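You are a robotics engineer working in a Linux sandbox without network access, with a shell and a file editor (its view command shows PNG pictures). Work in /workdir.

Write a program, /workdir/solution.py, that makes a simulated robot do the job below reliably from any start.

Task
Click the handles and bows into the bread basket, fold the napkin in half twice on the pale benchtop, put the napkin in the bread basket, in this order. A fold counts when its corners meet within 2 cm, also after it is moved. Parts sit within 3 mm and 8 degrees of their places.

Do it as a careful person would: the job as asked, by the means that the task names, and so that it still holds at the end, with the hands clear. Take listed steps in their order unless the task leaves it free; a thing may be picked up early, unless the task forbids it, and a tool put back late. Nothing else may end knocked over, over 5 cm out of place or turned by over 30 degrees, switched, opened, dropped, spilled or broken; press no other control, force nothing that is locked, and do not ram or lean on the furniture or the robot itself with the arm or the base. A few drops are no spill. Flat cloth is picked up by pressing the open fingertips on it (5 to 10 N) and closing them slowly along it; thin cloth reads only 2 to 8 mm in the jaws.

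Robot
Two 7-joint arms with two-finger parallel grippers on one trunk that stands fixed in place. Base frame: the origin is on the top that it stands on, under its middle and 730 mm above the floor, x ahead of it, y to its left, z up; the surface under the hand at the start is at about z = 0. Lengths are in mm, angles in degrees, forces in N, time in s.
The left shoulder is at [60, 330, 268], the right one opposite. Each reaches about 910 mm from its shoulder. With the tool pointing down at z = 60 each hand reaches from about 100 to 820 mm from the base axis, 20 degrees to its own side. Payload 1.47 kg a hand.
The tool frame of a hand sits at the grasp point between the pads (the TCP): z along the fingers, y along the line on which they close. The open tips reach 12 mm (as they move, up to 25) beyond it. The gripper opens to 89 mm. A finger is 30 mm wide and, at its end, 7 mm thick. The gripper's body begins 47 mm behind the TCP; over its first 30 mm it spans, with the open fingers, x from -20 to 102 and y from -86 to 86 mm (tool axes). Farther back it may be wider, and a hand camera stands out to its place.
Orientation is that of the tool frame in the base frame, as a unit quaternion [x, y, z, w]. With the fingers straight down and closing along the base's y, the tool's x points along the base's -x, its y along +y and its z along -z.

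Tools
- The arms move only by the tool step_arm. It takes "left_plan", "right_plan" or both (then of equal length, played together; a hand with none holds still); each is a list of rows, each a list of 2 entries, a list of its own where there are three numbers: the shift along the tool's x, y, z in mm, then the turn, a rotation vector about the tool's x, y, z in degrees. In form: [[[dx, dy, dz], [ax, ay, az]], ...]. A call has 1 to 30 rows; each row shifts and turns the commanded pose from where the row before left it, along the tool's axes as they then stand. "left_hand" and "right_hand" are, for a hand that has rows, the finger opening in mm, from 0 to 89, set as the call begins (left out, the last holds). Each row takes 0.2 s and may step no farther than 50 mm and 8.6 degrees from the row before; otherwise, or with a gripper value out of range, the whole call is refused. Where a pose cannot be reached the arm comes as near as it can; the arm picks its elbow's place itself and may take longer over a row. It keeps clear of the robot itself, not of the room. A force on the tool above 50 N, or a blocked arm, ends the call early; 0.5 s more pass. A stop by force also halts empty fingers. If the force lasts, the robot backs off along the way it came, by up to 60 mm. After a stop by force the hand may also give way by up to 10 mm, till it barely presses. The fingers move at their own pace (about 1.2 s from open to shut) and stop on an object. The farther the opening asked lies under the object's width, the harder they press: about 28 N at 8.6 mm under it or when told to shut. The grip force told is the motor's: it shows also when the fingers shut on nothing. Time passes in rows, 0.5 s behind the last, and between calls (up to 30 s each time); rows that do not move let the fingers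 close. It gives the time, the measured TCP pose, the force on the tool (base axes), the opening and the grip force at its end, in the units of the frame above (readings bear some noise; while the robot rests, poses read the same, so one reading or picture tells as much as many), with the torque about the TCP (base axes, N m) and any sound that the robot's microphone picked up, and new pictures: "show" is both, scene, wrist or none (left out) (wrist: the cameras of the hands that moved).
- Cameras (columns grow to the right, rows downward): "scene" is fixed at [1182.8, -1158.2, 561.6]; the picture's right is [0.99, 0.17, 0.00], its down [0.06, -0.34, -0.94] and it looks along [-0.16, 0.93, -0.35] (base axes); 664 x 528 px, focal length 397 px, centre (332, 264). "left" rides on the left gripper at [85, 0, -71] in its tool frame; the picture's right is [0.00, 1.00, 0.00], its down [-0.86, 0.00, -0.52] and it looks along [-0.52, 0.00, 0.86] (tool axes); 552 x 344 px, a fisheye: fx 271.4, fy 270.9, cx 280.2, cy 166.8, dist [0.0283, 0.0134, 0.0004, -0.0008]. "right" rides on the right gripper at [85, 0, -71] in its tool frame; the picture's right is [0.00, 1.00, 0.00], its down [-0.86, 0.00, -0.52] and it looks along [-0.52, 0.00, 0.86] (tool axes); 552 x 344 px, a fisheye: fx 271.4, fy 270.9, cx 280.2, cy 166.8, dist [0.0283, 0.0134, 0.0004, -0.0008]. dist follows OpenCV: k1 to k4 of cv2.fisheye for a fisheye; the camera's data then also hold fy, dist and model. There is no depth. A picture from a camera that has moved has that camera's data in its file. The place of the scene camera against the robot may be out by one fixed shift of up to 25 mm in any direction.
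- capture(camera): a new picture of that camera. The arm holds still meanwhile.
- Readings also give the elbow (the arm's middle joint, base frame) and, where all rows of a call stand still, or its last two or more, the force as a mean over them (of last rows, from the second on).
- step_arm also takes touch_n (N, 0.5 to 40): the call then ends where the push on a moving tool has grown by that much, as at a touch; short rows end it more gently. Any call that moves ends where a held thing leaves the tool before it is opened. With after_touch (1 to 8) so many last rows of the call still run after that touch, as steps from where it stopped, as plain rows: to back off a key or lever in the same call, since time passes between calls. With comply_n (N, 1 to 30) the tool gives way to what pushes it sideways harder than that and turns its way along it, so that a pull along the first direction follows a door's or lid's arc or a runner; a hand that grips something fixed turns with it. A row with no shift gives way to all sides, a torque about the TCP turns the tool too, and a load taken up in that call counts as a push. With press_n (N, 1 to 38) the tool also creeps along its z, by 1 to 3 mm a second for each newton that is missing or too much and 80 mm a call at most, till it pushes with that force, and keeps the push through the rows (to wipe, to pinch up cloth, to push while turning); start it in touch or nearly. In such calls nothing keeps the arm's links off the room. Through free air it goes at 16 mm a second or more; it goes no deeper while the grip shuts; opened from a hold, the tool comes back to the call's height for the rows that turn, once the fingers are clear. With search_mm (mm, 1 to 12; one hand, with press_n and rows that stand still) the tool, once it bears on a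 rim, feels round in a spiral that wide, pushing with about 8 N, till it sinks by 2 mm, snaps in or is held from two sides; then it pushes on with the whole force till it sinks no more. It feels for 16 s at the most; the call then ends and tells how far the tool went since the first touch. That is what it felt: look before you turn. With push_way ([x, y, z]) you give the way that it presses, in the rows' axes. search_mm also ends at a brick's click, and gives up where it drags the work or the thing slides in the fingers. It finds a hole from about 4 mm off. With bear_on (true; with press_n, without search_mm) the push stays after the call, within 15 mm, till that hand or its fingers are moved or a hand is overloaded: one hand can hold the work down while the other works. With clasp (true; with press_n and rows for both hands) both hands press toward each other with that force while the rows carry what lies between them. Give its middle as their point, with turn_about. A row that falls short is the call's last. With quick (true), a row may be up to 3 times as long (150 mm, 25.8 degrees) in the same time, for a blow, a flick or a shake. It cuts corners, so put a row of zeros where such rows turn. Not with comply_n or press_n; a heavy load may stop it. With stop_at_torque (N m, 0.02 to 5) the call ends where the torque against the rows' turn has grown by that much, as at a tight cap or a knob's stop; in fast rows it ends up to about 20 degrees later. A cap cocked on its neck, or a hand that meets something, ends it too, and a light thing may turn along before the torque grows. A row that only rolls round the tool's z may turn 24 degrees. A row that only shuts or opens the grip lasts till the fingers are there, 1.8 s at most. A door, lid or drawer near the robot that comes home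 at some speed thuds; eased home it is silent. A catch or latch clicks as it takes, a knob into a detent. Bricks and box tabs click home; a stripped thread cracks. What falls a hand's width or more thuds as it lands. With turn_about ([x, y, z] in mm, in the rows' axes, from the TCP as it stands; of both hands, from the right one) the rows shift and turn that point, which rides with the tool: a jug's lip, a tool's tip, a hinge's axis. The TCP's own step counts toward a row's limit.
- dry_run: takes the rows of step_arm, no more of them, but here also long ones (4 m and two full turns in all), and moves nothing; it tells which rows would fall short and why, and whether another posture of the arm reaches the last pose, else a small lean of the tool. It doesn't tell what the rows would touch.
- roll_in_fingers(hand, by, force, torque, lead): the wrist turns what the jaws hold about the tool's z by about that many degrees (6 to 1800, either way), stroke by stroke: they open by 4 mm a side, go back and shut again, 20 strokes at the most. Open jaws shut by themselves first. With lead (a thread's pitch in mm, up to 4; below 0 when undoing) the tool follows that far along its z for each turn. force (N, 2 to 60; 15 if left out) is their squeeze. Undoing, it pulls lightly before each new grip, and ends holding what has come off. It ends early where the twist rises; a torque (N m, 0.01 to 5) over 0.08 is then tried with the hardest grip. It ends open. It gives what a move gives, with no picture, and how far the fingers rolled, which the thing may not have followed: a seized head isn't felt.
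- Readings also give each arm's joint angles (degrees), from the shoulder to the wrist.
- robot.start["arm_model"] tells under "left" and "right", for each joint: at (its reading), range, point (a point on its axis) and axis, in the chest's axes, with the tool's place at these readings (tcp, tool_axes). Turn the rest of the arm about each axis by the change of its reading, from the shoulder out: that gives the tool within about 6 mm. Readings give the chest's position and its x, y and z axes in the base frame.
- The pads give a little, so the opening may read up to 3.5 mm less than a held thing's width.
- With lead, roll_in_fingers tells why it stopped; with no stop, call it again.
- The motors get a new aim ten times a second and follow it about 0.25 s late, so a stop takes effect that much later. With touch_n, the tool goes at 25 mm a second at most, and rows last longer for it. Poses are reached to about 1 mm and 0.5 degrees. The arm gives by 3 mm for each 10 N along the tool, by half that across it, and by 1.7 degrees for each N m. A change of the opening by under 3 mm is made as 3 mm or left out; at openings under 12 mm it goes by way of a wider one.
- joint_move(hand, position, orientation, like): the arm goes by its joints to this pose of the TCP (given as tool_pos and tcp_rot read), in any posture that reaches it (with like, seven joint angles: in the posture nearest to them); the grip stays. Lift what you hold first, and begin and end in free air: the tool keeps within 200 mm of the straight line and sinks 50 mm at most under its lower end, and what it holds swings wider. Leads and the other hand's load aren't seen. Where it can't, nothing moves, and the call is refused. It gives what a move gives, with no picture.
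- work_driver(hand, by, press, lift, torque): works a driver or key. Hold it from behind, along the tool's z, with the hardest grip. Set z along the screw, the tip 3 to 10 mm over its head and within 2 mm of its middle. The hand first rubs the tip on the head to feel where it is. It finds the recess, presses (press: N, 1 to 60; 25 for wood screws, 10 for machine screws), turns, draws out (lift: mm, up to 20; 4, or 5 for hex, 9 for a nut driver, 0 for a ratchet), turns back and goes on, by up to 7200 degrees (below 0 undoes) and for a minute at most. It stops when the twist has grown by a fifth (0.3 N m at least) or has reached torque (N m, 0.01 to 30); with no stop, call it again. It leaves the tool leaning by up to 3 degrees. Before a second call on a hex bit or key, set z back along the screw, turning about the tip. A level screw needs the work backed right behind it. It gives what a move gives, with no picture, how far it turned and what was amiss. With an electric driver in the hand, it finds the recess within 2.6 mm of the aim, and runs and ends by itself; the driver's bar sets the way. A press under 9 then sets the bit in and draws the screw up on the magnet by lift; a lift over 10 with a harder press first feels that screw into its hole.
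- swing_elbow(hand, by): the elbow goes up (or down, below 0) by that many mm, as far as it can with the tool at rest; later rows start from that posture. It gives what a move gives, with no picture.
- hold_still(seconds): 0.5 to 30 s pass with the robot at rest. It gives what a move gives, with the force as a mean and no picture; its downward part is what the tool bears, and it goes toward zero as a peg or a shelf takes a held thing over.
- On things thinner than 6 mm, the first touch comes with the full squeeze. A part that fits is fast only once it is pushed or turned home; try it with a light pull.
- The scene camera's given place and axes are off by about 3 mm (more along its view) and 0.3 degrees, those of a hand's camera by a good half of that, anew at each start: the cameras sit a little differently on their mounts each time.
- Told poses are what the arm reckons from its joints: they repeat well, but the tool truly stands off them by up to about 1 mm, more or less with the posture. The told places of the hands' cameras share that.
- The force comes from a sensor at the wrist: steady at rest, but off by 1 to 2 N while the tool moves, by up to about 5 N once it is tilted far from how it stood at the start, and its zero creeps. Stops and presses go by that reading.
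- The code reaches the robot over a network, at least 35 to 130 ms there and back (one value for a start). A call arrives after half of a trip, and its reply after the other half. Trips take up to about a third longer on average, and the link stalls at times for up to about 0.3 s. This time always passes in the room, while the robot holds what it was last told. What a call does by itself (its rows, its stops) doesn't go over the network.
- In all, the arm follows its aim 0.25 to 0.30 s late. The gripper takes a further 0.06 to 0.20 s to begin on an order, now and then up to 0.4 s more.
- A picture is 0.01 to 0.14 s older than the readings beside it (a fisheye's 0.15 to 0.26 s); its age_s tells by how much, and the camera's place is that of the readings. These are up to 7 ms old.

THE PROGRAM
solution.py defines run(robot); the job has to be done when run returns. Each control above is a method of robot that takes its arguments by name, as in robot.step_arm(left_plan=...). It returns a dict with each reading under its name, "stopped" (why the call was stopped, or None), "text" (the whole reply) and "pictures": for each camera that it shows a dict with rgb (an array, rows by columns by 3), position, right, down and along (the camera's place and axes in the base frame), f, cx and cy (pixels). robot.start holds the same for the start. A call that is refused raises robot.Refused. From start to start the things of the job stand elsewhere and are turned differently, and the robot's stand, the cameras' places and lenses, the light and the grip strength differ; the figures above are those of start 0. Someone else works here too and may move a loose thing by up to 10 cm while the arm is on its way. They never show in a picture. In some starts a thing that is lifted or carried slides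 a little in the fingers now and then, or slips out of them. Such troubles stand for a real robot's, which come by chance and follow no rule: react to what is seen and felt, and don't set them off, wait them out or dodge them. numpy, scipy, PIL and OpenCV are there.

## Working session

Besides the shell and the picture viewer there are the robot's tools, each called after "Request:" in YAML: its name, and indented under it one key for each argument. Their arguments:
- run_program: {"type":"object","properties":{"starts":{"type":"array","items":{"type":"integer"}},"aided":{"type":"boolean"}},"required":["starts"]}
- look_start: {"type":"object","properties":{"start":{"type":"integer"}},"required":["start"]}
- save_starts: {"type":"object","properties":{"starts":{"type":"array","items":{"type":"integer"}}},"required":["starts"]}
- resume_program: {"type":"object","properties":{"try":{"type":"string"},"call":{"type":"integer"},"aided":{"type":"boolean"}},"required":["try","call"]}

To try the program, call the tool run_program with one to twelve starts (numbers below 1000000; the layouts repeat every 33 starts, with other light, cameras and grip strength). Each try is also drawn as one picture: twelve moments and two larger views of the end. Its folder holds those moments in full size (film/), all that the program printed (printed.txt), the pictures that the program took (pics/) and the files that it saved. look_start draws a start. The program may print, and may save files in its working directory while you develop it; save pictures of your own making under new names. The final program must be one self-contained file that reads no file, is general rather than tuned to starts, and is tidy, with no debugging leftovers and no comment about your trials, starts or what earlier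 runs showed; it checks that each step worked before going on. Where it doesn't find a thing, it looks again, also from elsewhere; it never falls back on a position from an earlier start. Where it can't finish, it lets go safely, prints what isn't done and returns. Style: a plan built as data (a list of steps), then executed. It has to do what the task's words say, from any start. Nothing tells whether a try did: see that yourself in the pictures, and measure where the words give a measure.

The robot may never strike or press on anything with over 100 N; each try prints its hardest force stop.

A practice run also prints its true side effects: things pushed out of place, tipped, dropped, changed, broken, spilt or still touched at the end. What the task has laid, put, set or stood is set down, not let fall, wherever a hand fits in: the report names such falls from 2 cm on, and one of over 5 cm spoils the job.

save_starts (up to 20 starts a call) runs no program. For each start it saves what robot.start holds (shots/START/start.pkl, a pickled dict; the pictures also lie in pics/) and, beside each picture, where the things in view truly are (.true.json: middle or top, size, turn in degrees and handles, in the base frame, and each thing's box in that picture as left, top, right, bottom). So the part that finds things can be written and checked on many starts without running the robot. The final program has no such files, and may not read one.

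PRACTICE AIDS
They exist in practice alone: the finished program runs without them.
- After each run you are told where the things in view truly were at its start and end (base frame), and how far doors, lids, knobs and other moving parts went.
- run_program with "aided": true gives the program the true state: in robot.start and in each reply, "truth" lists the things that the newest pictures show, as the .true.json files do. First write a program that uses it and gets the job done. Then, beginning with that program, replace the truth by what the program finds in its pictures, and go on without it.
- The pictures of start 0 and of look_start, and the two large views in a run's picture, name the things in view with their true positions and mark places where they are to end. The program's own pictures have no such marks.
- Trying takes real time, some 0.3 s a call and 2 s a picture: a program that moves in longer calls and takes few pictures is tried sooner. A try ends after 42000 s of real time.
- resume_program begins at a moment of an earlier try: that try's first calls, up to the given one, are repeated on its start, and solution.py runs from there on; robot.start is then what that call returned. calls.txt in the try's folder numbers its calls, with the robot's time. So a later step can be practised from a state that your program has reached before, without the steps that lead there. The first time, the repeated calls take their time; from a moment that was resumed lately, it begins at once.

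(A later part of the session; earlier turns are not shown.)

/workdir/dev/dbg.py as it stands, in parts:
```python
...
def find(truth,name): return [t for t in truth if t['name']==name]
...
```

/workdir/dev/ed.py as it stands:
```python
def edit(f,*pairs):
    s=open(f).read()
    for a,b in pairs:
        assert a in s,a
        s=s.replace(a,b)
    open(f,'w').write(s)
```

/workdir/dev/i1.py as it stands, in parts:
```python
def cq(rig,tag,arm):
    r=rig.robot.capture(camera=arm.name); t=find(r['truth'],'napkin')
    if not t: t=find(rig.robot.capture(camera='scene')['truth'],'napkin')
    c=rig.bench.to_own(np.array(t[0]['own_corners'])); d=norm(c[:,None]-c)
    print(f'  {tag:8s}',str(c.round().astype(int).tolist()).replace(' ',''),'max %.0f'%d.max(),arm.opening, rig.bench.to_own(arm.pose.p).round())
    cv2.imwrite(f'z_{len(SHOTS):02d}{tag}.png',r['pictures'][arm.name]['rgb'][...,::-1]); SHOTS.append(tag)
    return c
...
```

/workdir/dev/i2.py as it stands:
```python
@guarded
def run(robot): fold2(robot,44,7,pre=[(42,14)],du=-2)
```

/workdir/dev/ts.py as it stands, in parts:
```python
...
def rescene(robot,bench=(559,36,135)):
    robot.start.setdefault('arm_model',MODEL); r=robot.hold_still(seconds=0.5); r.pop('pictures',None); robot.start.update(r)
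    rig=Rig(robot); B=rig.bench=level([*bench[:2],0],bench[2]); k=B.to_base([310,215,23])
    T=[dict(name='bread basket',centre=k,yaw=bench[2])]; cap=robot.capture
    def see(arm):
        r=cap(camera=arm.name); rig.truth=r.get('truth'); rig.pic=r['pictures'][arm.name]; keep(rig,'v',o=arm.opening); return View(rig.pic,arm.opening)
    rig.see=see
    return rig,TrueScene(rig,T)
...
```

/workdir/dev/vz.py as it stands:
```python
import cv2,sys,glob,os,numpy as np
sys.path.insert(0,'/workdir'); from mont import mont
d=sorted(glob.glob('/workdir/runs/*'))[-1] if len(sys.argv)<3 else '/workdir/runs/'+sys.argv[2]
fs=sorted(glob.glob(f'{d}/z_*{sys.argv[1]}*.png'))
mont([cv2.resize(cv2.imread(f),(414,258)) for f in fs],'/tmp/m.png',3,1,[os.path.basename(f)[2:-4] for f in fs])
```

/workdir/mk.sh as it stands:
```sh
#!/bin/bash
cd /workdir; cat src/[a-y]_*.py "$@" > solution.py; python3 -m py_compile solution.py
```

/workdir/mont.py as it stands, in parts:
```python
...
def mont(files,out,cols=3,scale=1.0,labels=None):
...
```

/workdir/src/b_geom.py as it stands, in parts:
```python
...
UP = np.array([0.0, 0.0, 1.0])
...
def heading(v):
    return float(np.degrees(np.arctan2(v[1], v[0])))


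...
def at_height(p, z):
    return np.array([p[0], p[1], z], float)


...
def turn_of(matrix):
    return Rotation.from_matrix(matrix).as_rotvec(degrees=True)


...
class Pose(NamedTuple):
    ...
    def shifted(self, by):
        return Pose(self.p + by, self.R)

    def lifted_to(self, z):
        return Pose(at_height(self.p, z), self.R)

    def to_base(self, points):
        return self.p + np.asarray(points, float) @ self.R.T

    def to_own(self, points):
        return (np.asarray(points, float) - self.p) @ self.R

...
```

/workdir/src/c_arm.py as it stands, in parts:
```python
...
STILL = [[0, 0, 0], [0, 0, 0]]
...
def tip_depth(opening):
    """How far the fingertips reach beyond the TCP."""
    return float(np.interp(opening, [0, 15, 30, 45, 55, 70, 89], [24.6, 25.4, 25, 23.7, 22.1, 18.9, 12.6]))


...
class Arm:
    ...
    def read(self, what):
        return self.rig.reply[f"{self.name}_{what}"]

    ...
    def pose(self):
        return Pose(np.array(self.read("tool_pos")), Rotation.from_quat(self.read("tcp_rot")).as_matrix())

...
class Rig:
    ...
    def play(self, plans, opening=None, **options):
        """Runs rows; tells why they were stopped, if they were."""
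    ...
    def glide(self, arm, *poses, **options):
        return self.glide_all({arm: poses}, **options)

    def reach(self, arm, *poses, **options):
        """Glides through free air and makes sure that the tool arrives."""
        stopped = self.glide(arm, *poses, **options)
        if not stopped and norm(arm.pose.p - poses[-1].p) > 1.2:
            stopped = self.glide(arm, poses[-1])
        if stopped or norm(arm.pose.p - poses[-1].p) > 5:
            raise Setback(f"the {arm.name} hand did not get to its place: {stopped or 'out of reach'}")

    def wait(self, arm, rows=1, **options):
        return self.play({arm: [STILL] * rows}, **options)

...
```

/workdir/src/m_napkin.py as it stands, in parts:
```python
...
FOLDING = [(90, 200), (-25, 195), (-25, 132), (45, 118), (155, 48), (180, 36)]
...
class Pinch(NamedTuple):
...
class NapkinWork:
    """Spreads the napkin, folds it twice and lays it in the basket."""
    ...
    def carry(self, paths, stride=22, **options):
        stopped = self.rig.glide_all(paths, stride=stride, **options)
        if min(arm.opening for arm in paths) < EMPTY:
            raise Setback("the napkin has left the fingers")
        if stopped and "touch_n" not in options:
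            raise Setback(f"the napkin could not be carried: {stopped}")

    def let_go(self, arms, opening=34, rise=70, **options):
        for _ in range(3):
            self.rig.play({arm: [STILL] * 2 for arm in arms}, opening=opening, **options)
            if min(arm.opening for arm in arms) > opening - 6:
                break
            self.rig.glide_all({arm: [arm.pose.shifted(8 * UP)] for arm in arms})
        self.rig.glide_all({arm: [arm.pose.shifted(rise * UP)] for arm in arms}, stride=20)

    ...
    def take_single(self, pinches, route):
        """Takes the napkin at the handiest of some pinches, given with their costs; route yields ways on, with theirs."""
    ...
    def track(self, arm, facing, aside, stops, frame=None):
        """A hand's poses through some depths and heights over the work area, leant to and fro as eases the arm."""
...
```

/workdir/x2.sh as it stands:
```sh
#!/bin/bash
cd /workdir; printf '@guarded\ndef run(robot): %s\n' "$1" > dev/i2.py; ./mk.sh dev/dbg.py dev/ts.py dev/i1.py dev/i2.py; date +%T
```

Request:
resume_program:
  try: "057_start17"
  call: 115
  aided: true

```text
start 17: the program ran to its end; ended at 233 s after 19 calls; force stops 0; side effects: bb cloth is still touched; picture: runs/065_start17/film.png
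truly, at the start (base frame, mm): rope handle middle [399.0, -200.0, 44.0], turned 99.0 degrees; rope handle middle [392.0, -151.0, 44.0], turned 99.0 degrees; twine bow middle [305.0, 10.0, 19.0], turned 176.0 degrees; twine bow middle [409.0, -37.0, 25.0], turned 99.0 degrees; twine bow middle [418.0, 35.0, 19.0], turned 180.0 degrees; napkin middle [253.0, 190.0, 14.0], its own corners [[396.0, 155.0, 1.0], [322.0, 159.0, 1.0], [102.0, 259.0, 1.0], [259.0, 126.0, 1.0]], 31% lying open; pale benchtop top [120.0, 230.0, 0.0], turned 90.0 degrees; bread basket top [305.0, 540.0, 5.0], turned 90.0 degrees; bread basket middle [305.0, 540.0, 23.0], turned 90.0 degrees; handle board middle [382.0, -92.0, 11.0], turned 99.0 degrees
truly, at the end (base frame, mm): rope handle middle [399.0, -200.0, 44.0], turned 99.0 degrees; rope handle middle [392.0, -151.0, 44.0], turned 99.0 degrees; twine bow middle [305.0, 10.0, 19.0], turned 176.0 degrees; twine bow middle [409.0, -37.0, 25.0], turned 99.0 degrees; twine bow middle [418.0, 35.0, 19.0], turned 180.0 degrees; napkin middle [391.0, 237.0, 116.0], its own corners [[453.0, 235.0, 32.0], [446.0, 253.0, 38.0], [424.0, 246.0, 28.0], [424.0, 219.0, 21.0]], 8% lying open; pale benchtop top [120.0, 230.0, 0.0], turned 90.0 degrees; bread basket top [305.0, 540.0, 5.0], turned 90.0 degrees; bread basket middle [305.0, 540.0, 23.0], turned 90.0 degrees; handle board middle [382.0, -92.0, 11.0], turned 99.0 degrees; dyed twine ball middle [-105.0, 795.0, 31.0], turned -50.0 degrees
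  pre      [[-148,43,6],[163,57,2],[163,58,1],[-144,47,4]] max 311 49.5 [  7. 122.  30.]
  pinched  [[-128,46,7],[145,70,2],[146,71,1],[-125,50,4]] max 275 2.4 [  6. 122.  29.]
  lifted   [[4,67,32],[22,73,38],[15,96,28],[-13,96,22]] max 45 2.4 [  6. 123. 200.]
```

```bash
cd /workdir && ./x2.sh "fold2(robot,44,7,pre=[(40,14)],du=3,full=False)"
```

```text
23:27:47
```

Request:
resume_program:
  try: "057_start17"
  call: 115
  aided: true

```text
start 17: the program ran to its end; ended at 237 s after 20 calls; force stops 0; side effects: bb cloth is still touched; picture: runs/066_start17/film.png
truly, at the start (base frame, mm): rope handle middle [399.0, -200.0, 44.0], turned 99.0 degrees; rope handle middle [392.0, -151.0, 44.0], turned 99.0 degrees; twine bow middle [305.0, 10.0, 19.0], turned 176.0 degrees; twine bow middle [409.0, -37.0, 25.0], turned 99.0 degrees; twine bow middle [418.0, 35.0, 19.0], turned 180.0 degrees; napkin middle [253.0, 190.0, 14.0], its own corners [[396.0, 155.0, 1.0], [322.0, 159.0, 1.0], [102.0, 259.0, 1.0], [259.0, 126.0, 1.0]], 31% lying open; pale benchtop top [120.0, 230.0, 0.0], turned 90.0 degrees; bread basket top [305.0, 540.0, 5.0], turned 90.0 degrees; bread basket middle [305.0, 540.0, 23.0], turned 90.0 degrees; handle board middle [382.0, -92.0, 11.0], turned 99.0 degrees
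truly, at the end (base frame, mm): rope handle middle [399.0, -200.0, 44.0], turned 99.0 degrees; rope handle middle [392.0, -151.0, 44.0], turned 99.0 degrees; twine bow middle [305.0, 10.0, 19.0], turned 176.0 degrees; twine bow middle [409.0, -37.0, 25.0], turned 99.0 degrees; twine bow middle [418.0, 35.0, 19.0], turned 180.0 degrees; napkin middle [403.0, 238.0, 117.0], its own corners [[474.0, 229.0, 38.0], [469.0, 248.0, 43.0], [463.0, 247.0, 42.0], [466.0, 229.0, 39.0]], 6% lying open; pale benchtop top [120.0, 230.0, 0.0], turned 90.0 degrees; bread basket top [305.0, 540.0, 5.0], turned 90.0 degrees; bread basket middle [305.0, 540.0, 23.0], turned 90.0 degrees; handle board middle [382.0, -92.0, 11.0], turned 99.0 degrees; dyed twine ball middle [-105.0, 795.0, 31.0], turned -50.0 degrees
  pre      [[-139,39,4],[154,50,2],[154,51,1],[-135,44,3]] max 293 43.5 [ 10. 122.  31.]
  pinched  [[-122,38,5],[141,51,2],[141,52,1],[-118,43,3]] max 263 3.6 [ 10. 122.  29.]
  lifted   [[0,46,38],[18,51,43],[17,57,42],[0,54,39]] max 21 3.6 [  8. 122. 200.]
```

```bash
cd /workdir && cat > dev/vp.py <<'E'
import cv2,sys,glob,os
sys.path.insert(0,'/workdir'); from mont import mont
fs=[f for r in sys.argv[1:] for f in sorted(glob.glob(f'/workdir/runs/{r}_*/z_*.png'))]
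mont([cv2.resize(cv2.imread(f)[0:260,130:430],None,fx=1.35,fy=1.35,interpolation=cv2.INTER_CUBIC) for f in fs],'/tmp/m.png',3,1,[f.split('/')[3][:3]+os.path.basename(f)[4:-4] for f in fs])
E
python3 dev/vp.py 065 066
```

```text
(no output)
```

View /tmp/m.png

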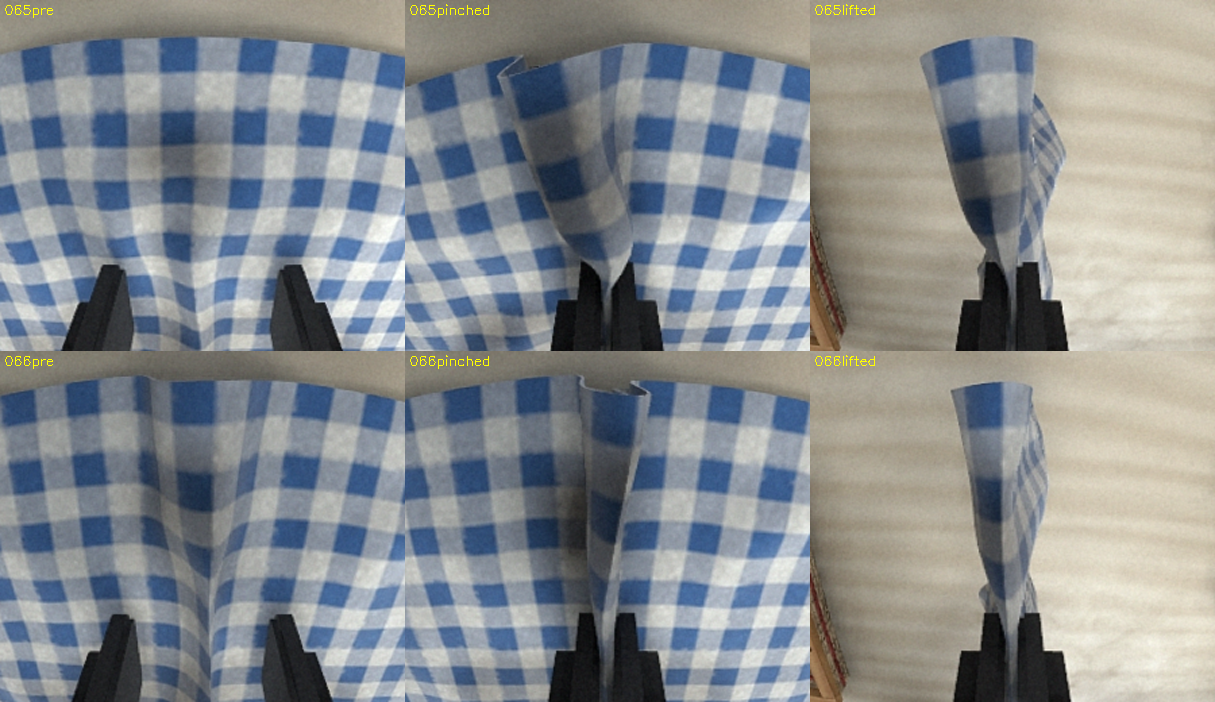

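```bash
cd /workdir; ./x2.sh "fold2(robot,44,7,pre=[(42,14)],du=-2)"
```

```text
23:35:11
```

Request:
resume_program:
  try: "057_start17"
  call: 115
  aided: true

```text
start 17: the program ran to its end; ended at 250 s after 27 calls; force stops 0; side effects: none; picture: runs/067_start17/film.png
truly, at the start (base frame, mm): rope handle middle [399.0, -200.0, 44.0], turned 99.0 degrees; rope handle middle [392.0, -151.0, 44.0], turned 99.0 degrees; twine bow middle [305.0, 10.0, 19.0], turned 176.0 degrees; twine bow middle [409.0, -37.0, 25.0], turned 99.0 degrees; twine bow middle [418.0, 35.0, 19.0], turned 180.0 degrees; napkin middle [253.0, 190.0, 14.0], its own corners [[396.0, 155.0, 1.0], [322.0, 159.0, 1.0], [102.0, 259.0, 1.0], [259.0, 126.0, 1.0]], 31% lying open; pale benchtop top [120.0, 230.0, 0.0], turned 90.0 degrees; bread basket top [305.0, 540.0, 5.0], turned 90.0 degrees; bread basket middle [305.0, 540.0, 23.0], turned 90.0 degrees; handle board middle [382.0, -92.0, 11.0], turned 99.0 degrees
truly, at the end (base frame, mm): rope handle middle [399.0, -200.0, 44.0], turned 99.0 degrees; rope handle middle [392.0, -151.0, 44.0], turned 99.0 degrees; twine bow middle [305.0, 10.0, 19.0], turned 176.0 degrees; twine bow middle [409.0, -37.0, 25.0], turned 99.0 degrees; twine bow middle [418.0, 35.0, 19.0], turned 180.0 degrees; napkin middle [389.0, 264.0, 3.0], its own corners [[463.0, 335.0, 9.0], [462.0, 337.0, 3.0], [481.0, 324.0, 4.0], [460.0, 331.0, 6.0]], 28% lying open; pale benchtop top [120.0, 230.0, 0.0], turned 90.0 degrees; bread basket top [305.0, 540.0, 5.0], turned 90.0 degrees; bread basket middle [305.0, 540.0, 23.0], turned 90.0 degrees; handle board middle [382.0, -92.0, 11.0], turned 99.0 degrees; dyed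 twine ball middle [-105.0, 795.0, 31.0], turned -50.0 degrees
  pre      [[-139,39,4],[155,52,3],[158,53,1],[-134,44,3]] max 297 44.1 [  5. 122.  30.]
  pinched  [[-115,38,6],[137,51,4],[143,54,1],[-111,42,4]] max 259 2.7 [  4. 122.  30.]
  lifted   [[-24,59,47],[3,58,46],[6,59,29],[-10,62,51]] max 35 2.7 [  5. 121. 200.]
  edge     [[91,-63,-19],[93,-21,-27],[87,-35,-40],[90,-53,-16]] max 43 2.7 [ 29. -13. 129.]
  laid     [[105,55,8],[107,59,3],[94,39,4],[101,60,6]] max 24 3.3 [ 30. 179.  36.]
  free     [[105,57,9],[107,58,3],[94,39,4],[101,60,6]] max 23 34.5 [ 30. 180. 106.]
```

```bash
cd /workdir && ./x2.sh "fold2(robot,44,7,pre=[(42,14)],du=7,full=False)"
```

```text
23:39:03
```

Request:
resume_program:
  try: "057_start17"
  call: 115
  aided: true

```text
start 17: the program ran to its end; ended at 233 s after 20 calls; force stops 0; side effects: bb cloth is still touched; picture: runs/068_start17/film.png
truly, at the start (base frame, mm): rope handle middle [399.0, -200.0, 44.0], turned 99.0 degrees; rope handle middle [392.0, -151.0, 44.0], turned 99.0 degrees; twine bow middle [305.0, 10.0, 19.0], turned 176.0 degrees; twine bow middle [409.0, -37.0, 25.0], turned 99.0 degrees; twine bow middle [418.0, 35.0, 19.0], turned 180.0 degrees; napkin middle [253.0, 190.0, 14.0], its own corners [[396.0, 155.0, 1.0], [322.0, 159.0, 1.0], [102.0, 259.0, 1.0], [259.0, 126.0, 1.0]], 31% lying open; pale benchtop top [120.0, 230.0, 0.0], turned 90.0 degrees; bread basket top [305.0, 540.0, 5.0], turned 90.0 degrees; bread basket middle [305.0, 540.0, 23.0], turned 90.0 degrees; handle board middle [382.0, -92.0, 11.0], turned 99.0 degrees
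truly, at the end (base frame, mm): rope handle middle [399.0, -200.0, 44.0], turned 99.0 degrees; rope handle middle [392.0, -151.0, 44.0], turned 99.0 degrees; twine bow middle [305.0, 10.0, 19.0], turned 176.0 degrees; twine bow middle [409.0, -37.0, 25.0], turned 99.0 degrees; twine bow middle [418.0, 35.0, 19.0], turned 180.0 degrees; napkin middle [402.0, 242.0, 119.0], its own corners [[468.0, 242.0, 36.0], [463.0, 257.0, 50.0], [458.0, 255.0, 41.0], [463.0, 243.0, 39.0]], 7% lying open; pale benchtop top [120.0, 230.0, 0.0], turned 90.0 degrees; bread basket top [305.0, 540.0, 5.0], turned 90.0 degrees; bread basket middle [305.0, 540.0, 23.0], turned 90.0 degrees; handle board middle [382.0, -92.0, 11.0], turned 99.0 degrees; dyed twine ball middle [-105.0, 795.0, 31.0], turned -50.0 degrees
  pre      [[-137,39,4],[152,49,2],[152,50,1],[-133,44,3]] max 289 43.5 [ 14. 121.  30.]
  pinched  [[-120,39,6],[136,48,3],[138,49,1],[-116,44,4]] max 258 7.2 [ 13. 121.  30.]
  lifted   [[12,52,36],[28,57,50],[25,62,41],[13,57,39]] max 22 6.9 [ 13. 122. 200.]
```

```bash
cd /workdir && cat > dev/i3.py <<'E'
def press_level(rig,arm,pose,width,F,rounds=3):
    rig.reach(arm, pose.shifted(12 * UP), opening=width); rig.wait(arm,2)
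    m0=np.array(arm.read('moment')); f0=arm.force
    rig.glide(arm, pose.shifted(-8 * UP), stride=5, touch_n=4)
    for k in range(rounds+1):
        rig.wait(arm, 3, press_n=F); m=(np.array(arm.read('moment'))-m0)@arm.pose.R; f=(arm.force-f0)@arm.pose.R
        print('   moment',np.round(m*1000),'f',f,'tilt',np.round(turn_of(pose.R.T@arm.pose.R)*100),'z',arm.pose.p[2])
        if k==rounds or abs(m[0])<0.02: break
        rig.play({arm:[[[0,0,0],[float(2.2*m[0]),0,0]]]},press_n=F)
def fold3(robot,stages,F=7,dv=0,du=0,full=False,rounds=3,bench=(520,230,90)):
    rig,scene=rescene(robot,bench=bench); N=NapkinWork(scene); B=rig.bench
    c=rig.bench.to_own(np.array(find(robot.capture(camera='scene')['truth'],'napkin')[0]['own_corners'])); mid=B.to_base([c[:,0].mean()+du,c[:,1].mean()+76+dv,0]); a=c[np.argsort(c[:,0])]; yaw=scene.yaw+heading(a[2:].mean(0)-a[:2].mean(0))
    def pinch(arm,pose,width):
        for w,o in stages:
            p=Pose(at_height(pose.p,tip_depth(w)),pose.R)
            press_level(rig,arm,p,w,F,rounds); rig.wait(arm, 2, opening=o, press_n=F)
            rig.glide(arm, arm.pose.shifted(8 * UP)); cq(rig,'stage',arm)
    N.pinch=pinch
    def route(arm, pinch, pose):
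        for facing, (cost, aside) in itertools.product((0, 180), enumerate((30, -20, 80))):
            yield cost / 2, [pose.lifted_to(FOLDING[0][1])] + N.track(arm, facing, aside, FOLDING)
    arm,on=N.take_single([(0,Pinch(mid,yaw+90,58))],route)
    N.carry({arm:on[:1]},stride=15); cq(rig,'lifted',arm)
    if not full: return
    N.carry({arm:on[1:4]},stride=15); rig.wait(arm,3)
    N.carry({arm:on[4:]},stride=15)
    N.let_go([arm]); cq(rig,'free',arm)
    return rig,N,arm
E
sed -i 's#dev/i1.py dev/i2.py#dev/i1.py dev/i3.py dev/i2.py#' x2.sh; ./x2.sh "fold3(robot,[(52,0)],du=1)"
```

```text
23:43:07
```

Request:
resume_program:
  try: "057_start17"
  call: 115
  aided: true

```text
start 17: the program ran to its end; ended at 236 s after 20 calls; force stops 0; side effects: bb cloth is still touched; picture: runs/069_start17/film.png
truly, at the start (base frame, mm): rope handle middle [399.0, -200.0, 44.0], turned 99.0 degrees; rope handle middle [392.0, -151.0, 44.0], turned 99.0 degrees; twine bow middle [305.0, 10.0, 19.0], turned 176.0 degrees; twine bow middle [409.0, -37.0, 25.0], turned 99.0 degrees; twine bow middle [418.0, 35.0, 19.0], turned 180.0 degrees; napkin middle [253.0, 190.0, 14.0], its own corners [[396.0, 155.0, 1.0], [322.0, 159.0, 1.0], [102.0, 259.0, 1.0], [259.0, 126.0, 1.0]], 31% lying open; pale benchtop top [120.0, 230.0, 0.0], turned 90.0 degrees; bread basket top [305.0, 540.0, 5.0], turned 90.0 degrees; bread basket middle [305.0, 540.0, 23.0], turned 90.0 degrees; handle board middle [382.0, -92.0, 11.0], turned 99.0 degrees
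truly, at the end (base frame, mm): rope handle middle [399.0, -200.0, 44.0], turned 99.0 degrees; rope handle middle [392.0, -151.0, 44.0], turned 99.0 degrees; twine bow middle [305.0, 10.0, 19.0], turned 176.0 degrees; twine bow middle [409.0, -37.0, 25.0], turned 99.0 degrees; twine bow middle [418.0, 35.0, 19.0], turned 180.0 degrees; napkin middle [407.0, 239.0, 110.0], its own corners [[475.0, 234.0, 38.0], [468.0, 252.0, 42.0], [462.0, 248.0, 17.0], [469.0, 235.0, 39.0]], 8% lying open; pale benchtop top [120.0, 230.0, 0.0], turned 90.0 degrees; bread basket top [305.0, 540.0, 5.0], turned 90.0 degrees; bread basket middle [305.0, 540.0, 23.0], turned 90.0 degrees; handle board middle [382.0, -92.0, 11.0], turned 99.0 degrees; dyed twine ball middle [-105.0, 795.0, 31.0], turned -50.0 degrees
   moment [-80. -12.  -0.] f [-0.7  0.7 -4.5] tilt [11. 12. -7.] z 24.3
   moment [-80.   8.  10.] f [-0.8  0.7 -6.4] tilt [11. 12. -7.] z 24.3
   moment [-90.   7.  -0.] f [-0.9  0.8 -6.7] tilt [11. 12. -7.] z 24.3
   moment [-80.  -2.  10.] f [-0.9  0.8 -6.5] tilt [11. 12. -7.] z 24.3
  stage    [[-129,39,6],[141,49,5],[149,50,1],[-124,44,3]] max 278 5.1 [  7. 123.  30.]
  lifted   [[5,45,38],[23,52,42],[19,59,17],[6,51,39]] max 29 5.1 [  8. 120. 201.]
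```

```bash
cd /workdir && sed -i 's/float(2.2\*m\[0\])/float(7*m[0])/' dev/i3.py && ./x2.sh "fold3(robot,[(52,0)],du=1)"
```

```text
23:50:51
```

Request:
resume_program:
  try: "057_start17"
  call: 115
  aided: true

```text
start 17: the program ran to its end; ended at 232 s after 20 calls; force stops 0; side effects: bb cloth is still touched; picture: runs/070_start17/film.png
truly, at the start (base frame, mm): rope handle middle [399.0, -200.0, 44.0], turned 99.0 degrees; rope handle middle [392.0, -151.0, 44.0], turned 99.0 degrees; twine bow middle [305.0, 10.0, 19.0], turned 176.0 degrees; twine bow middle [409.0, -37.0, 25.0], turned 99.0 degrees; twine bow middle [418.0, 35.0, 19.0], turned 180.0 degrees; napkin middle [253.0, 190.0, 14.0], its own corners [[396.0, 155.0, 1.0], [322.0, 159.0, 1.0], [102.0, 259.0, 1.0], [259.0, 126.0, 1.0]], 31% lying open; pale benchtop top [120.0, 230.0, 0.0], turned 90.0 degrees; bread basket top [305.0, 540.0, 5.0], turned 90.0 degrees; bread basket middle [305.0, 540.0, 23.0], turned 90.0 degrees; handle board middle [382.0, -92.0, 11.0], turned 99.0 degrees
truly, at the end (base frame, mm): rope handle middle [399.0, -200.0, 44.0], turned 99.0 degrees; rope handle middle [392.0, -151.0, 44.0], turned 99.0 degrees; twine bow middle [305.0, 10.0, 19.0], turned 176.0 degrees; twine bow middle [409.0, -37.0, 25.0], turned 99.0 degrees; twine bow middle [418.0, 35.0, 19.0], turned 180.0 degrees; napkin middle [405.0, 237.0, 112.0], its own corners [[478.0, 232.0, 43.0], [464.0, 241.0, 41.0], [454.0, 247.0, 18.0], [470.0, 233.0, 42.0]], 7% lying open; pale benchtop top [120.0, 230.0, 0.0], turned 90.0 degrees; bread basket top [305.0, 540.0, 5.0], turned 90.0 degrees; bread basket middle [305.0, 540.0, 23.0], turned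 90.0 degrees; handle board middle [382.0, -92.0, 11.0], turned 99.0 degrees; dyed twine ball middle [-105.0, 795.0, 31.0], turned -50.0 degrees
   moment [-81.  28. -10.] f [-0.2  0.  -4.5] tilt [23.  0. 15.] z 24.2
   moment [ 79.  32. -20.] f [-0.7  0.5 -6.4] tilt [-11. -12.  15.] z 24.1
   moment [-39. -21.  -0.] f [-0.6  0.6 -6.2] tilt [11. 12. 15.] z 24.2
   moment [-70.  -2.  10.] f [-0.7  0.8 -6.8] tilt [11. 12. 15.] z 24.2
  stage    [[-128,40,6],[135,47,4],[149,51,1],[-124,45,3]] max 277 3.6 [  7. 122.  30.]
  lifted   [[1,42,43],[11,56,41],[16,67,18],[2,50,43]] max 38 3.6 [  8. 122. 201.]
```

```bash
cd /workdir && ./x2.sh "fold3(robot,[(52,0)],du=1,dv=-9,rounds=0)"
```

```text
23:53:57
```

Request:
resume_program:
  try: "057_start17"
  call: 115
  aided: true

```text
start 17: the program ran to its end; ended at 227 s after 15 calls; force stops 0; side effects: bb cloth is still touched; picture: runs/071_start17/film.png
truly, at the start (base frame, mm): rope handle middle [399.0, -200.0, 44.0], turned 99.0 degrees; rope handle middle [392.0, -151.0, 44.0], turned 99.0 degrees; twine bow middle [305.0, 10.0, 19.0], turned 176.0 degrees; twine bow middle [409.0, -37.0, 25.0], turned 99.0 degrees; twine bow middle [418.0, 35.0, 19.0], turned 180.0 degrees; napkin middle [253.0, 190.0, 14.0], its own corners [[396.0, 155.0, 1.0], [322.0, 159.0, 1.0], [102.0, 259.0, 1.0], [259.0, 126.0, 1.0]], 31% lying open; pale benchtop top [120.0, 230.0, 0.0], turned 90.0 degrees; bread basket top [305.0, 540.0, 5.0], turned 90.0 degrees; bread basket middle [305.0, 540.0, 23.0], turned 90.0 degrees; handle board middle [382.0, -92.0, 11.0], turned 99.0 degrees
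truly, at the end (base frame, mm): rope handle middle [399.0, -200.0, 44.0], turned 99.0 degrees; rope handle middle [392.0, -151.0, 44.0], turned 99.0 degrees; twine bow middle [305.0, 10.0, 19.0], turned 176.0 degrees; twine bow middle [409.0, -37.0, 25.0], turned 99.0 degrees; twine bow middle [418.0, 35.0, 19.0], turned 180.0 degrees; napkin middle [407.0, 238.0, 111.0], its own corners [[482.0, 232.0, 43.0], [472.0, 246.0, 45.0], [466.0, 245.0, 20.0], [471.0, 232.0, 42.0]], 8% lying open; pale benchtop top [120.0, 230.0, 0.0], turned 90.0 degrees; bread basket top [305.0, 540.0, 5.0], turned 90.0 degrees; bread basket middle [305.0, 540.0, 23.0], turned 90.0 degrees; handle board middle [382.0, -92.0, 11.0], turned 99.0 degrees; dyed twine ball middle [-105.0, 795.0, 31.0], turned -50.0 degrees
   moment [-99. -23.  -1.] f [-0.3  0.7 -4.6] tilt [11. 35. 15.] z 24.2
  stage    [[-125,36,6],[140,47,5],[152,50,1],[-121,41,3]] max 277 3.6 [  8. 113.  30.]
  lifted   [[2,39,43],[17,48,45],[16,54,20],[1,49,42]] max 31 3.6 [  7. 113. 200.]
```

```bash
cd /workdir && ./x2.sh "fold3(robot,[(46,14),(56,0)],du=1,dv=-9,rounds=0)"
```

```text
23:56:15
```

Request:
resume_program:
  try: "057_start17"
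  call: 115
  aided: true

```text
start 17: the program ran to its end; ended at 235 s after 21 calls; force stops 0; side effects: bb cloth is still touched; picture: runs/072_start17/film.png
truly, at the start (base frame, mm): rope handle middle [399.0, -200.0, 44.0], turned 99.0 degrees; rope handle middle [392.0, -151.0, 44.0], turned 99.0 degrees; twine bow middle [305.0, 10.0, 19.0], turned 176.0 degrees; twine bow middle [409.0, -37.0, 25.0], turned 99.0 degrees; twine bow middle [418.0, 35.0, 19.0], turned 180.0 degrees; napkin middle [253.0, 190.0, 14.0], its own corners [[396.0, 155.0, 1.0], [322.0, 159.0, 1.0], [102.0, 259.0, 1.0], [259.0, 126.0, 1.0]], 31% lying open; pale benchtop top [120.0, 230.0, 0.0], turned 90.0 degrees; bread basket top [305.0, 540.0, 5.0], turned 90.0 degrees; bread basket middle [305.0, 540.0, 23.0], turned 90.0 degrees; handle board middle [382.0, -92.0, 11.0], turned 99.0 degrees
truly, at the end (base frame, mm): rope handle middle [399.0, -200.0, 44.0], turned 99.0 degrees; rope handle middle [392.0, -151.0, 44.0], turned 99.0 degrees; twine bow middle [305.0, 10.0, 19.0], turned 176.0 degrees; twine bow middle [409.0, -37.0, 25.0], turned 99.0 degrees; twine bow middle [418.0, 35.0, 19.0], turned 180.0 degrees; napkin middle [405.0, 239.0, 86.0], its own corners [[477.0, 219.0, 39.0], [474.0, 245.0, 56.0], [421.0, 330.0, 4.0], [401.0, 149.0, 6.0]], 15% lying open; pale benchtop top [120.0, 230.0, 0.0], turned 90.0 degrees; bread basket top [305.0, 540.0, 5.0], turned 90.0 degrees; bread basket middle [305.0, 540.0, 23.0], turned 90.0 degrees; handle board middle [382.0, -92.0, 11.0], turned 99.0 degrees; dyed twine ball middle [-105.0, 795.0, 31.0], turned -50.0 degrees
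   moment [-59. -22. -10.] f [-0.5 -0.2 -4.3] tilt [11. 12.  4.] z 25.4
  stage    [[-140,39,4],[148,46,2],[147,48,1],[-135,44,2]] max 288 13.5 [  7. 113.  30.]
   moment [-29. -41.   0.] f [-0.1  0.5 -4.2] tilt [11. 12. -7.] z 23.4
  stage    [[-121,41,7],[127,44,5],[133,46,1],[-118,44,5]] max 254 9.9 [  7. 113.  30.]
  lifted   [[-12,44,39],[16,46,56],[100,99,4],[-81,119,6]] max 182 9.9 [  8. 113. 200.]
```

```bash
cd /workdir && python3 - <<'E'
exec(open('dev/ed.py').read())
edit('dev/i3.py',("for w,o in stages:","for w,*os in stages:"),("; rig.wait(arm, 2, opening=o, press_n=F)\n","\n            for o in os: rig.wait(arm, 1, opening=o, press_n=F)\n"),("        print('   moment'","        if rounds: print('   moment'"))
E
./x2.sh "fold3(robot,[(50,46,42,38,34,29,23,15,0)],du=1,rounds=0)"
```

```text
23:59:02
```

Request:
resume_program:
  try: "057_start17"
  call: 115
  aided: true

```text
start 17: the program ran to its end; ended at 233 s after 21 calls; force stops 0; side effects: bb cloth is still touched; picture: runs/073_start17/film.png
truly, at the start (base frame, mm): rope handle middle [399.0, -200.0, 44.0], turned 99.0 degrees; rope handle middle [392.0, -151.0, 44.0], turned 99.0 degrees; twine bow middle [305.0, 10.0, 19.0], turned 176.0 degrees; twine bow middle [409.0, -37.0, 25.0], turned 99.0 degrees; twine bow middle [418.0, 35.0, 19.0], turned 180.0 degrees; napkin middle [253.0, 190.0, 14.0], its own corners [[396.0, 155.0, 1.0], [322.0, 159.0, 1.0], [102.0, 259.0, 1.0], [259.0, 126.0, 1.0]], 31% lying open; pale benchtop top [120.0, 230.0, 0.0], turned 90.0 degrees; bread basket top [305.0, 540.0, 5.0], turned 90.0 degrees; bread basket middle [305.0, 540.0, 23.0], turned 90.0 degrees; handle board middle [382.0, -92.0, 11.0], turned 99.0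 degrees
truly, at the end (base frame, mm): rope handle middle [399.0, -200.0, 44.0], turned 99.0 degrees; rope handle middle [392.0, -151.0, 44.0], turned 99.0 degrees; twine bow middle [305.0, 10.0, 19.0], turned 176.0 degrees; twine bow middle [409.0, -37.0, 25.0], turned 99.0 degrees; twine bow middle [418.0, 35.0, 19.0], turned 180.0 degrees; napkin middle [406.0, 237.0, 110.0], its own corners [[478.0, 231.0, 40.0], [472.0, 244.0, 43.0], [460.0, 244.0, 17.0], [469.0, 231.0, 40.0]], 8% lying open; pale benchtop top [120.0, 230.0, 0.0], turned 90.0 degrees; bread basket top [305.0, 540.0, 5.0], turned 90.0 degrees; bread basket middle [305.0, 540.0, 23.0], turned 90.0 degrees; handle board middle [382.0, -92.0, 11.0], turned 99.0 degrees; dyed twine ball middle [-105.0, 795.0, 31.0], turned -50.0 degrees
  stage    [[-127,38,6],[138,49,5],[150,52,1],[-122,44,3]] max 277 3.6 [  8. 122.  30.]
  lifted   [[0,42,41],[13,48,43],[14,61,18],[0,50,40]] max 33 3.6 [  7. 121. 200.]
```

```bash
cd /workdir && ./x2.sh "fold3(robot,[(44,14),(36,0)],du=0,dv=0,rounds=0)"
```

```text
00:02:27
```

Request:
resume_program:
  try: "057_start17"
  call: 115
  aided: true

```text
start 17: the program ran to its end; ended at 233 s after 21 calls; force stops 0; side effects: bb cloth is still touched; picture: runs/074_start17/film.png
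truly, at the start (base frame, mm): rope handle middle [399.0, -200.0, 44.0], turned 99.0 degrees; rope handle middle [392.0, -151.0, 44.0], turned 99.0 degrees; twine bow middle [305.0, 10.0, 19.0], turned 176.0 degrees; twine bow middle [409.0, -37.0, 25.0], turned 99.0 degrees; twine bow middle [418.0, 35.0, 19.0], turned 180.0 degrees; napkin middle [253.0, 190.0, 14.0], its own corners [[396.0, 155.0, 1.0], [322.0, 159.0, 1.0], [102.0, 259.0, 1.0], [259.0, 126.0, 1.0]], 31% lying open; pale benchtop top [120.0, 230.0, 0.0], turned 90.0 degrees; bread basket top [305.0, 540.0, 5.0], turned 90.0 degrees; bread basket middle [305.0, 540.0, 23.0], turned 90.0 degrees; handle board middle [382.0, -92.0, 11.0], turned 99.0 degrees
truly, at the end (base frame, mm): rope handle middle [399.0, -200.0, 44.0], turned 99.0 degrees; rope handle middle [392.0, -151.0, 44.0], turned 99.0 degrees; twine bow middle [305.0, 10.0, 19.0], turned 176.0 degrees; twine bow middle [409.0, -37.0, 25.0], turned 99.0 degrees; twine bow middle [418.0, 35.0, 19.0], turned 180.0 degrees; napkin middle [404.0, 242.0, 79.0], its own corners [[461.0, 222.0, 43.0], [460.0, 275.0, 32.0], [418.0, 329.0, 3.0], [434.0, 164.0, 5.0]], 16% lying open; pale benchtop top [120.0, 230.0, 0.0], turned 90.0 degrees; bread basket top [305.0, 540.0, 5.0], turned 90.0 degrees; bread basket middle [305.0, 540.0, 23.0], turned 90.0 degrees; handle board middle [382.0, -92.0, 11.0], turned 99.0 degrees; dyed twine ball middle [-105.0, 795.0, 31.0], turned -50.0 degrees
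  stage    [[-140,40,4],[153,46,4],[159,49,1],[-135,45,2]] max 299 13.2 [  6. 122.  29.]
  stage    [[-126,39,4],[145,47,4],[154,52,1],[-121,44,3]] max 280 9.9 [  6. 122.  29.]
  lifted   [[-8,59,42],[45,60,32],[99,102,3],[-66,86,5]] max 166 9.9 [  8. 122. 201.]
```

```bash
cd /workdir && ./x2.sh "fold3(robot,[(44,14),(40,0)],du=0,dv=-30,rounds=0,full=True)"
```

```text
00:04:37
```

Request:
resume_program:
  try: "057_start17"
  call: 115
  aided: true

```text
start 17: the program ran to its end; ended at 251 s after 27 calls; force stops 0; side effects: none; picture: runs/075_start17/film.png
truly, at the start (base frame, mm): rope handle middle [399.0, -200.0, 44.0], turned 99.0 degrees; rope handle middle [392.0, -151.0, 44.0], turned 99.0 degrees; twine bow middle [305.0, 10.0, 19.0], turned 176.0 degrees; twine bow middle [409.0, -37.0, 25.0], turned 99.0 degrees; twine bow middle [418.0, 35.0, 19.0], turned 180.0 degrees; napkin middle [253.0, 190.0, 14.0], its own corners [[396.0, 155.0, 1.0], [322.0, 159.0, 1.0], [102.0, 259.0, 1.0], [259.0, 126.0, 1.0]], 31% lying open; pale benchtop top [120.0, 230.0, 0.0], turned 90.0 degrees; bread basket top [305.0, 540.0, 5.0], turned 90.0 degrees; bread basket middle [305.0, 540.0, 23.0], turned 90.0 degrees; handle board middle [382.0, -92.0, 11.0], turned 99.0 degrees
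truly, at the end (base frame, mm): rope handle middle [399.0, -200.0, 44.0], turned 99.0 degrees; rope handle middle [392.0, -151.0, 44.0], turned 99.0 degrees; twine bow middle [305.0, 10.0, 19.0], turned 176.0 degrees; twine bow middle [409.0, -37.0, 25.0], turned 99.0 degrees; twine bow middle [418.0, 35.0, 19.0], turned 180.0 degrees; napkin middle [397.0, 244.0, 6.0], its own corners [[461.0, 332.0, 2.0], [461.0, 311.0, 1.0], [470.0, 314.0, 3.0], [475.0, 314.0, 4.0]], 26% lying open; pale benchtop top [120.0, 230.0, 0.0], turned 90.0 degrees; bread basket top [305.0, 540.0, 5.0], turned 90.0 degrees; bread basket middle [305.0, 540.0, 23.0], turned 90.0 degrees; handle board middle [382.0, -92.0, 11.0], turned 99.0 degrees; dyed twine ball middle [-105.0, 795.0, 31.0], turned -50.0 degrees
   !! step_arm 221.5 stopped in row 2 (right hand): the held thing left the tool; the commanded pose is now the measured one
  stage    [[-137,33,5],[148,41,2],[148,42,1],[-133,38,3]] max 285 13.5 [ 7. 92. 29.]
  stage    [[-120,24,8],[131,36,5],[140,39,1],[-125,32,4]] max 265 2.4 [ 6. 92. 28.]
  lifted   [[4,28,49],[15,39,48],[13,42,37],[0,37,36]] max 21 2.4 [  6.  92. 201.]
  free     [[102,59,2],[81,59,1],[84,50,3],[84,45,4]] max 23 33.6 [ 30. 180. 106.]
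```

```bash
cd /workdir && python3 dev/vz.py '' 075_start17
```

```text
(no output)
```

View /tmp/m.png

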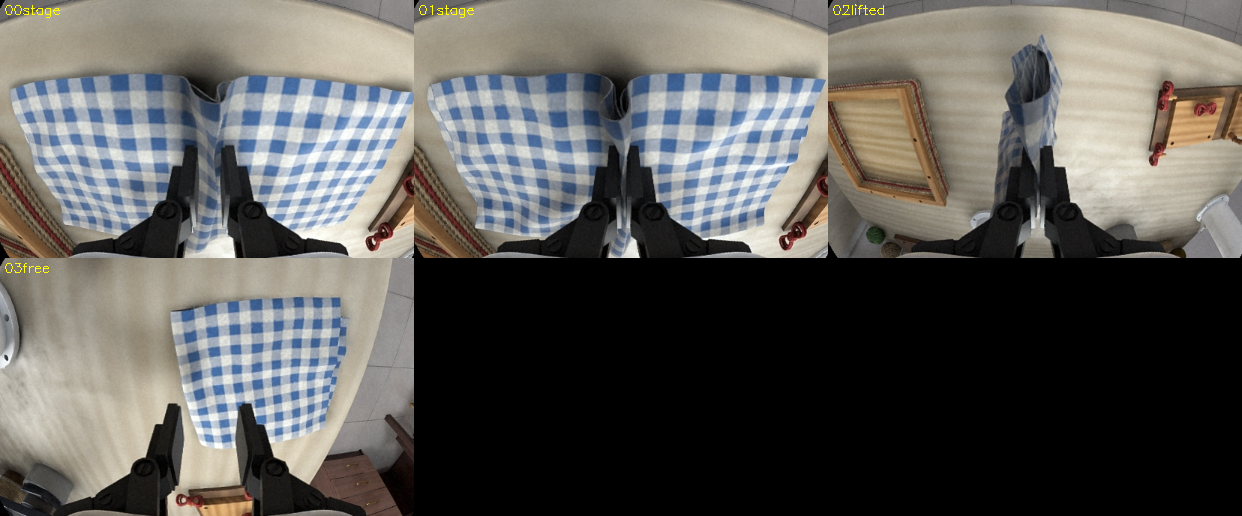

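```bash
cd /workdir && cat >> dev/i3.py <<'E'
def fold4(robot,W,O,F=8,up=4,dv=0,du=0,full=False,bench=(520,230,90)):
    rig,scene=rescene(robot,bench=bench); N=NapkinWork(scene); B=rig.bench
    c=rig.bench.to_own(np.array(find(robot.capture(camera='scene')['truth'],'napkin')[0]['own_corners'])); mid=B.to_base([c[:,0].mean()+du,c[:,1].mean()+76+dv,0]); a=c[np.argsort(c[:,0])]; yaw=scene.yaw+heading(a[2:].mean(0)-a[:2].mean(0))
    def pinch(arm,pose,width):
        rig.reach(arm, pose.shifted(25 * UP), opening=W)
        rig.glide(arm, pose.shifted(-8 * UP), stride=5, touch_n=4); rig.wait(arm, 3, press_n=F); rig.wait(arm, 1, opening=O, press_n=F); z=arm.pose.p[2]
        rig.play({arm:[[[0,0,-(up+0.3*F)],[0,0,0]],STILL]}); print('   z',z,arm.pose.p[2],arm.force); cq(rig,'ridge',arm)
        rig.wait(arm, 1, opening=0); cq(rig,'shut',arm)
    N.pinch=pinch
    def route(arm, pinch, pose):
        for facing, (cost, aside) in itertools.product((0, 180), enumerate((30, -20, 80))):
            yield cost / 2, [pose.lifted_to(FOLDING[0][1])] + N.track(arm, facing, aside, FOLDING)
    arm,on=N.take_single([(0,Pinch(mid,yaw+90,W))],route)
    N.carry({arm:on[:1]},stride=15); cq(rig,'lifted',arm)
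    if not full: return
    N.carry({arm:on[1:4]},stride=15); rig.wait(arm,3)
    N.carry({arm:on[4:]},stride=15)
    N.let_go([arm]); cq(rig,'free',arm)
    return rig,N,arm
E
./x2.sh "fold4(robot,52,24,F=9,up=2,du=1)"
```

```text
00:09:26
```

Request:
resume_program:
  try: "057_start17"
  call: 115
  aided: true

```text
start 17: the program ran to its end; ended at 227 s after 15 calls; force stops 0; side effects: bb cloth is still touched; picture: runs/076_start17/film.png
truly, at the start (base frame, mm): rope handle middle [399.0, -200.0, 44.0], turned 99.0 degrees; rope handle middle [392.0, -151.0, 44.0], turned 99.0 degrees; twine bow middle [305.0, 10.0, 19.0], turned 176.0 degrees; twine bow middle [409.0, -37.0, 25.0], turned 99.0 degrees; twine bow middle [418.0, 35.0, 19.0], turned 180.0 degrees; napkin middle [253.0, 190.0, 14.0], its own corners [[396.0, 155.0, 1.0], [322.0, 159.0, 1.0], [102.0, 259.0, 1.0], [259.0, 126.0, 1.0]], 31% lying open; pale benchtop top [120.0, 230.0, 0.0], turned 90.0 degrees; bread basket top [305.0, 540.0, 5.0], turned 90.0 degrees; bread basket middle [305.0, 540.0, 23.0], turned 90.0 degrees; handle board middle [382.0, -92.0, 11.0], turned 99.0 degrees
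truly, at the end (base frame, mm): rope handle middle [399.0, -200.0, 44.0], turned 99.0 degrees; rope handle middle [392.0, -151.0, 44.0], turned 99.0 degrees; twine bow middle [305.0, 10.0, 19.0], turned 176.0 degrees; twine bow middle [409.0, -37.0, 25.0], turned 99.0 degrees; twine bow middle [418.0, 35.0, 19.0], turned 180.0 degrees; napkin middle [402.0, 239.0, 108.0], its own corners [[476.0, 235.0, 39.0], [467.0, 249.0, 40.0], [454.0, 249.0, 15.0], [465.0, 233.0, 37.0]], 8% lying open; pale benchtop top [120.0, 230.0, 0.0], turned 90.0 degrees; bread basket top [305.0, 540.0, 5.0], turned 90.0 degrees; bread basket middle [305.0, 540.0, 23.0], turned 90.0 degrees; handle board middle [382.0, -92.0, 11.0], turned 99.0 degrees; dyed twine ball middle [-105.0, 795.0, 31.0], turned -50.0 degrees
   z 26.8 27.0 [0.2 0.1 3.5]
  ridge    [[-137,37,5],[152,51,2],[152,52,1],[-132,42,3]] max 289 23.7 [  8. 122.  27.]
  shut     [[-127,38,6],[142,52,5],[149,54,1],[-122,43,4]] max 277 3.6 [  7. 122.  27.]
  lifted   [[4,43,39],[19,53,40],[19,66,15],[2,54,37]] max 36 3.6 [  7. 124. 197.]
```

```bash
cd /workdir && python3 dev/vp.py 076
```

```text
(no output)
```

View /tmp/m.png

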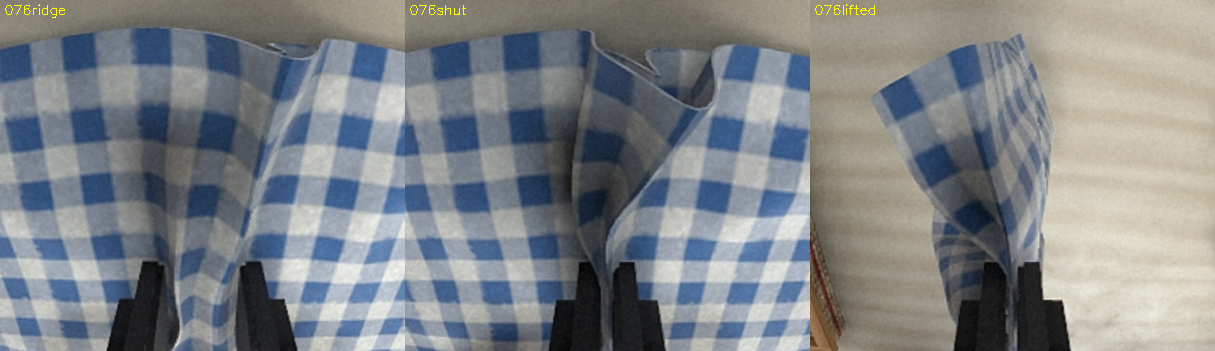

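```bash
cd /workdir && cat >> dev/i3.py <<'E'
def fold5(robot,stages,F=9,up=3,dv=0,du=0,full=False,bench=(520,230,90)):
    rig,scene=rescene(robot,bench=bench); N=NapkinWork(scene); B=rig.bench
    c=rig.bench.to_own(np.array(find(robot.capture(camera='scene')['truth'],'napkin')[0]['own_corners'])); mid=B.to_base([c[:,0].mean()+du,c[:,1].mean()+76+dv,0]); a=c[np.argsort(c[:,0])]; yaw=scene.yaw+heading(a[2:].mean(0)-a[:2].mean(0))
    def pinch(arm,pose,width):
        rig.reach(arm, pose.shifted(25 * UP), opening=stages[0][0])
        for k,(W,O) in enumerate(stages):
            if k: rig.wait(arm,1,opening=W)
            rig.glide(arm, pose.lifted_to(tip_depth(W)-8), stride=5, touch_n=4); rig.wait(arm, 3, press_n=F); rig.wait(arm, 1, opening=O, press_n=F); z=arm.pose.p[2]
            rig.glide(arm,arm.pose.shifted(12*UP)); cq(rig,'ridge',arm)
        rig.reach(arm,pose.lifted_to(25+3+up)); print('   z',z,arm.pose.p[2],arm.force)
        rig.wait(arm, 1, opening=0); cq(rig,'shut',arm)
    N.pinch=pinch
    def route(arm, pinch, pose):
        for facing, (cost, aside) in itertools.product((0, 180), enumerate((30, -20, 80))):
            yield cost / 2, [pose.lifted_to(FOLDING[0][1])] + N.track(arm, facing, aside, FOLDING)
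    arm,on=N.take_single([(0,Pinch(mid,yaw+90,58))],route)
    N.carry({arm:on[:1]},stride=15); cq(rig,'lifted',arm)
    if not full: return
    N.carry({arm:on[1:4]},stride=15); rig.wait(arm,3)
    N.carry({arm:on[4:]},stride=15)
    N.let_go([arm]); cq(rig,'free',arm)
    return rig,N,arm
E
./x2.sh "fold5(robot,[(46,20),(80,46)],up=2,du=1)"
```

```text
00:12:49
```

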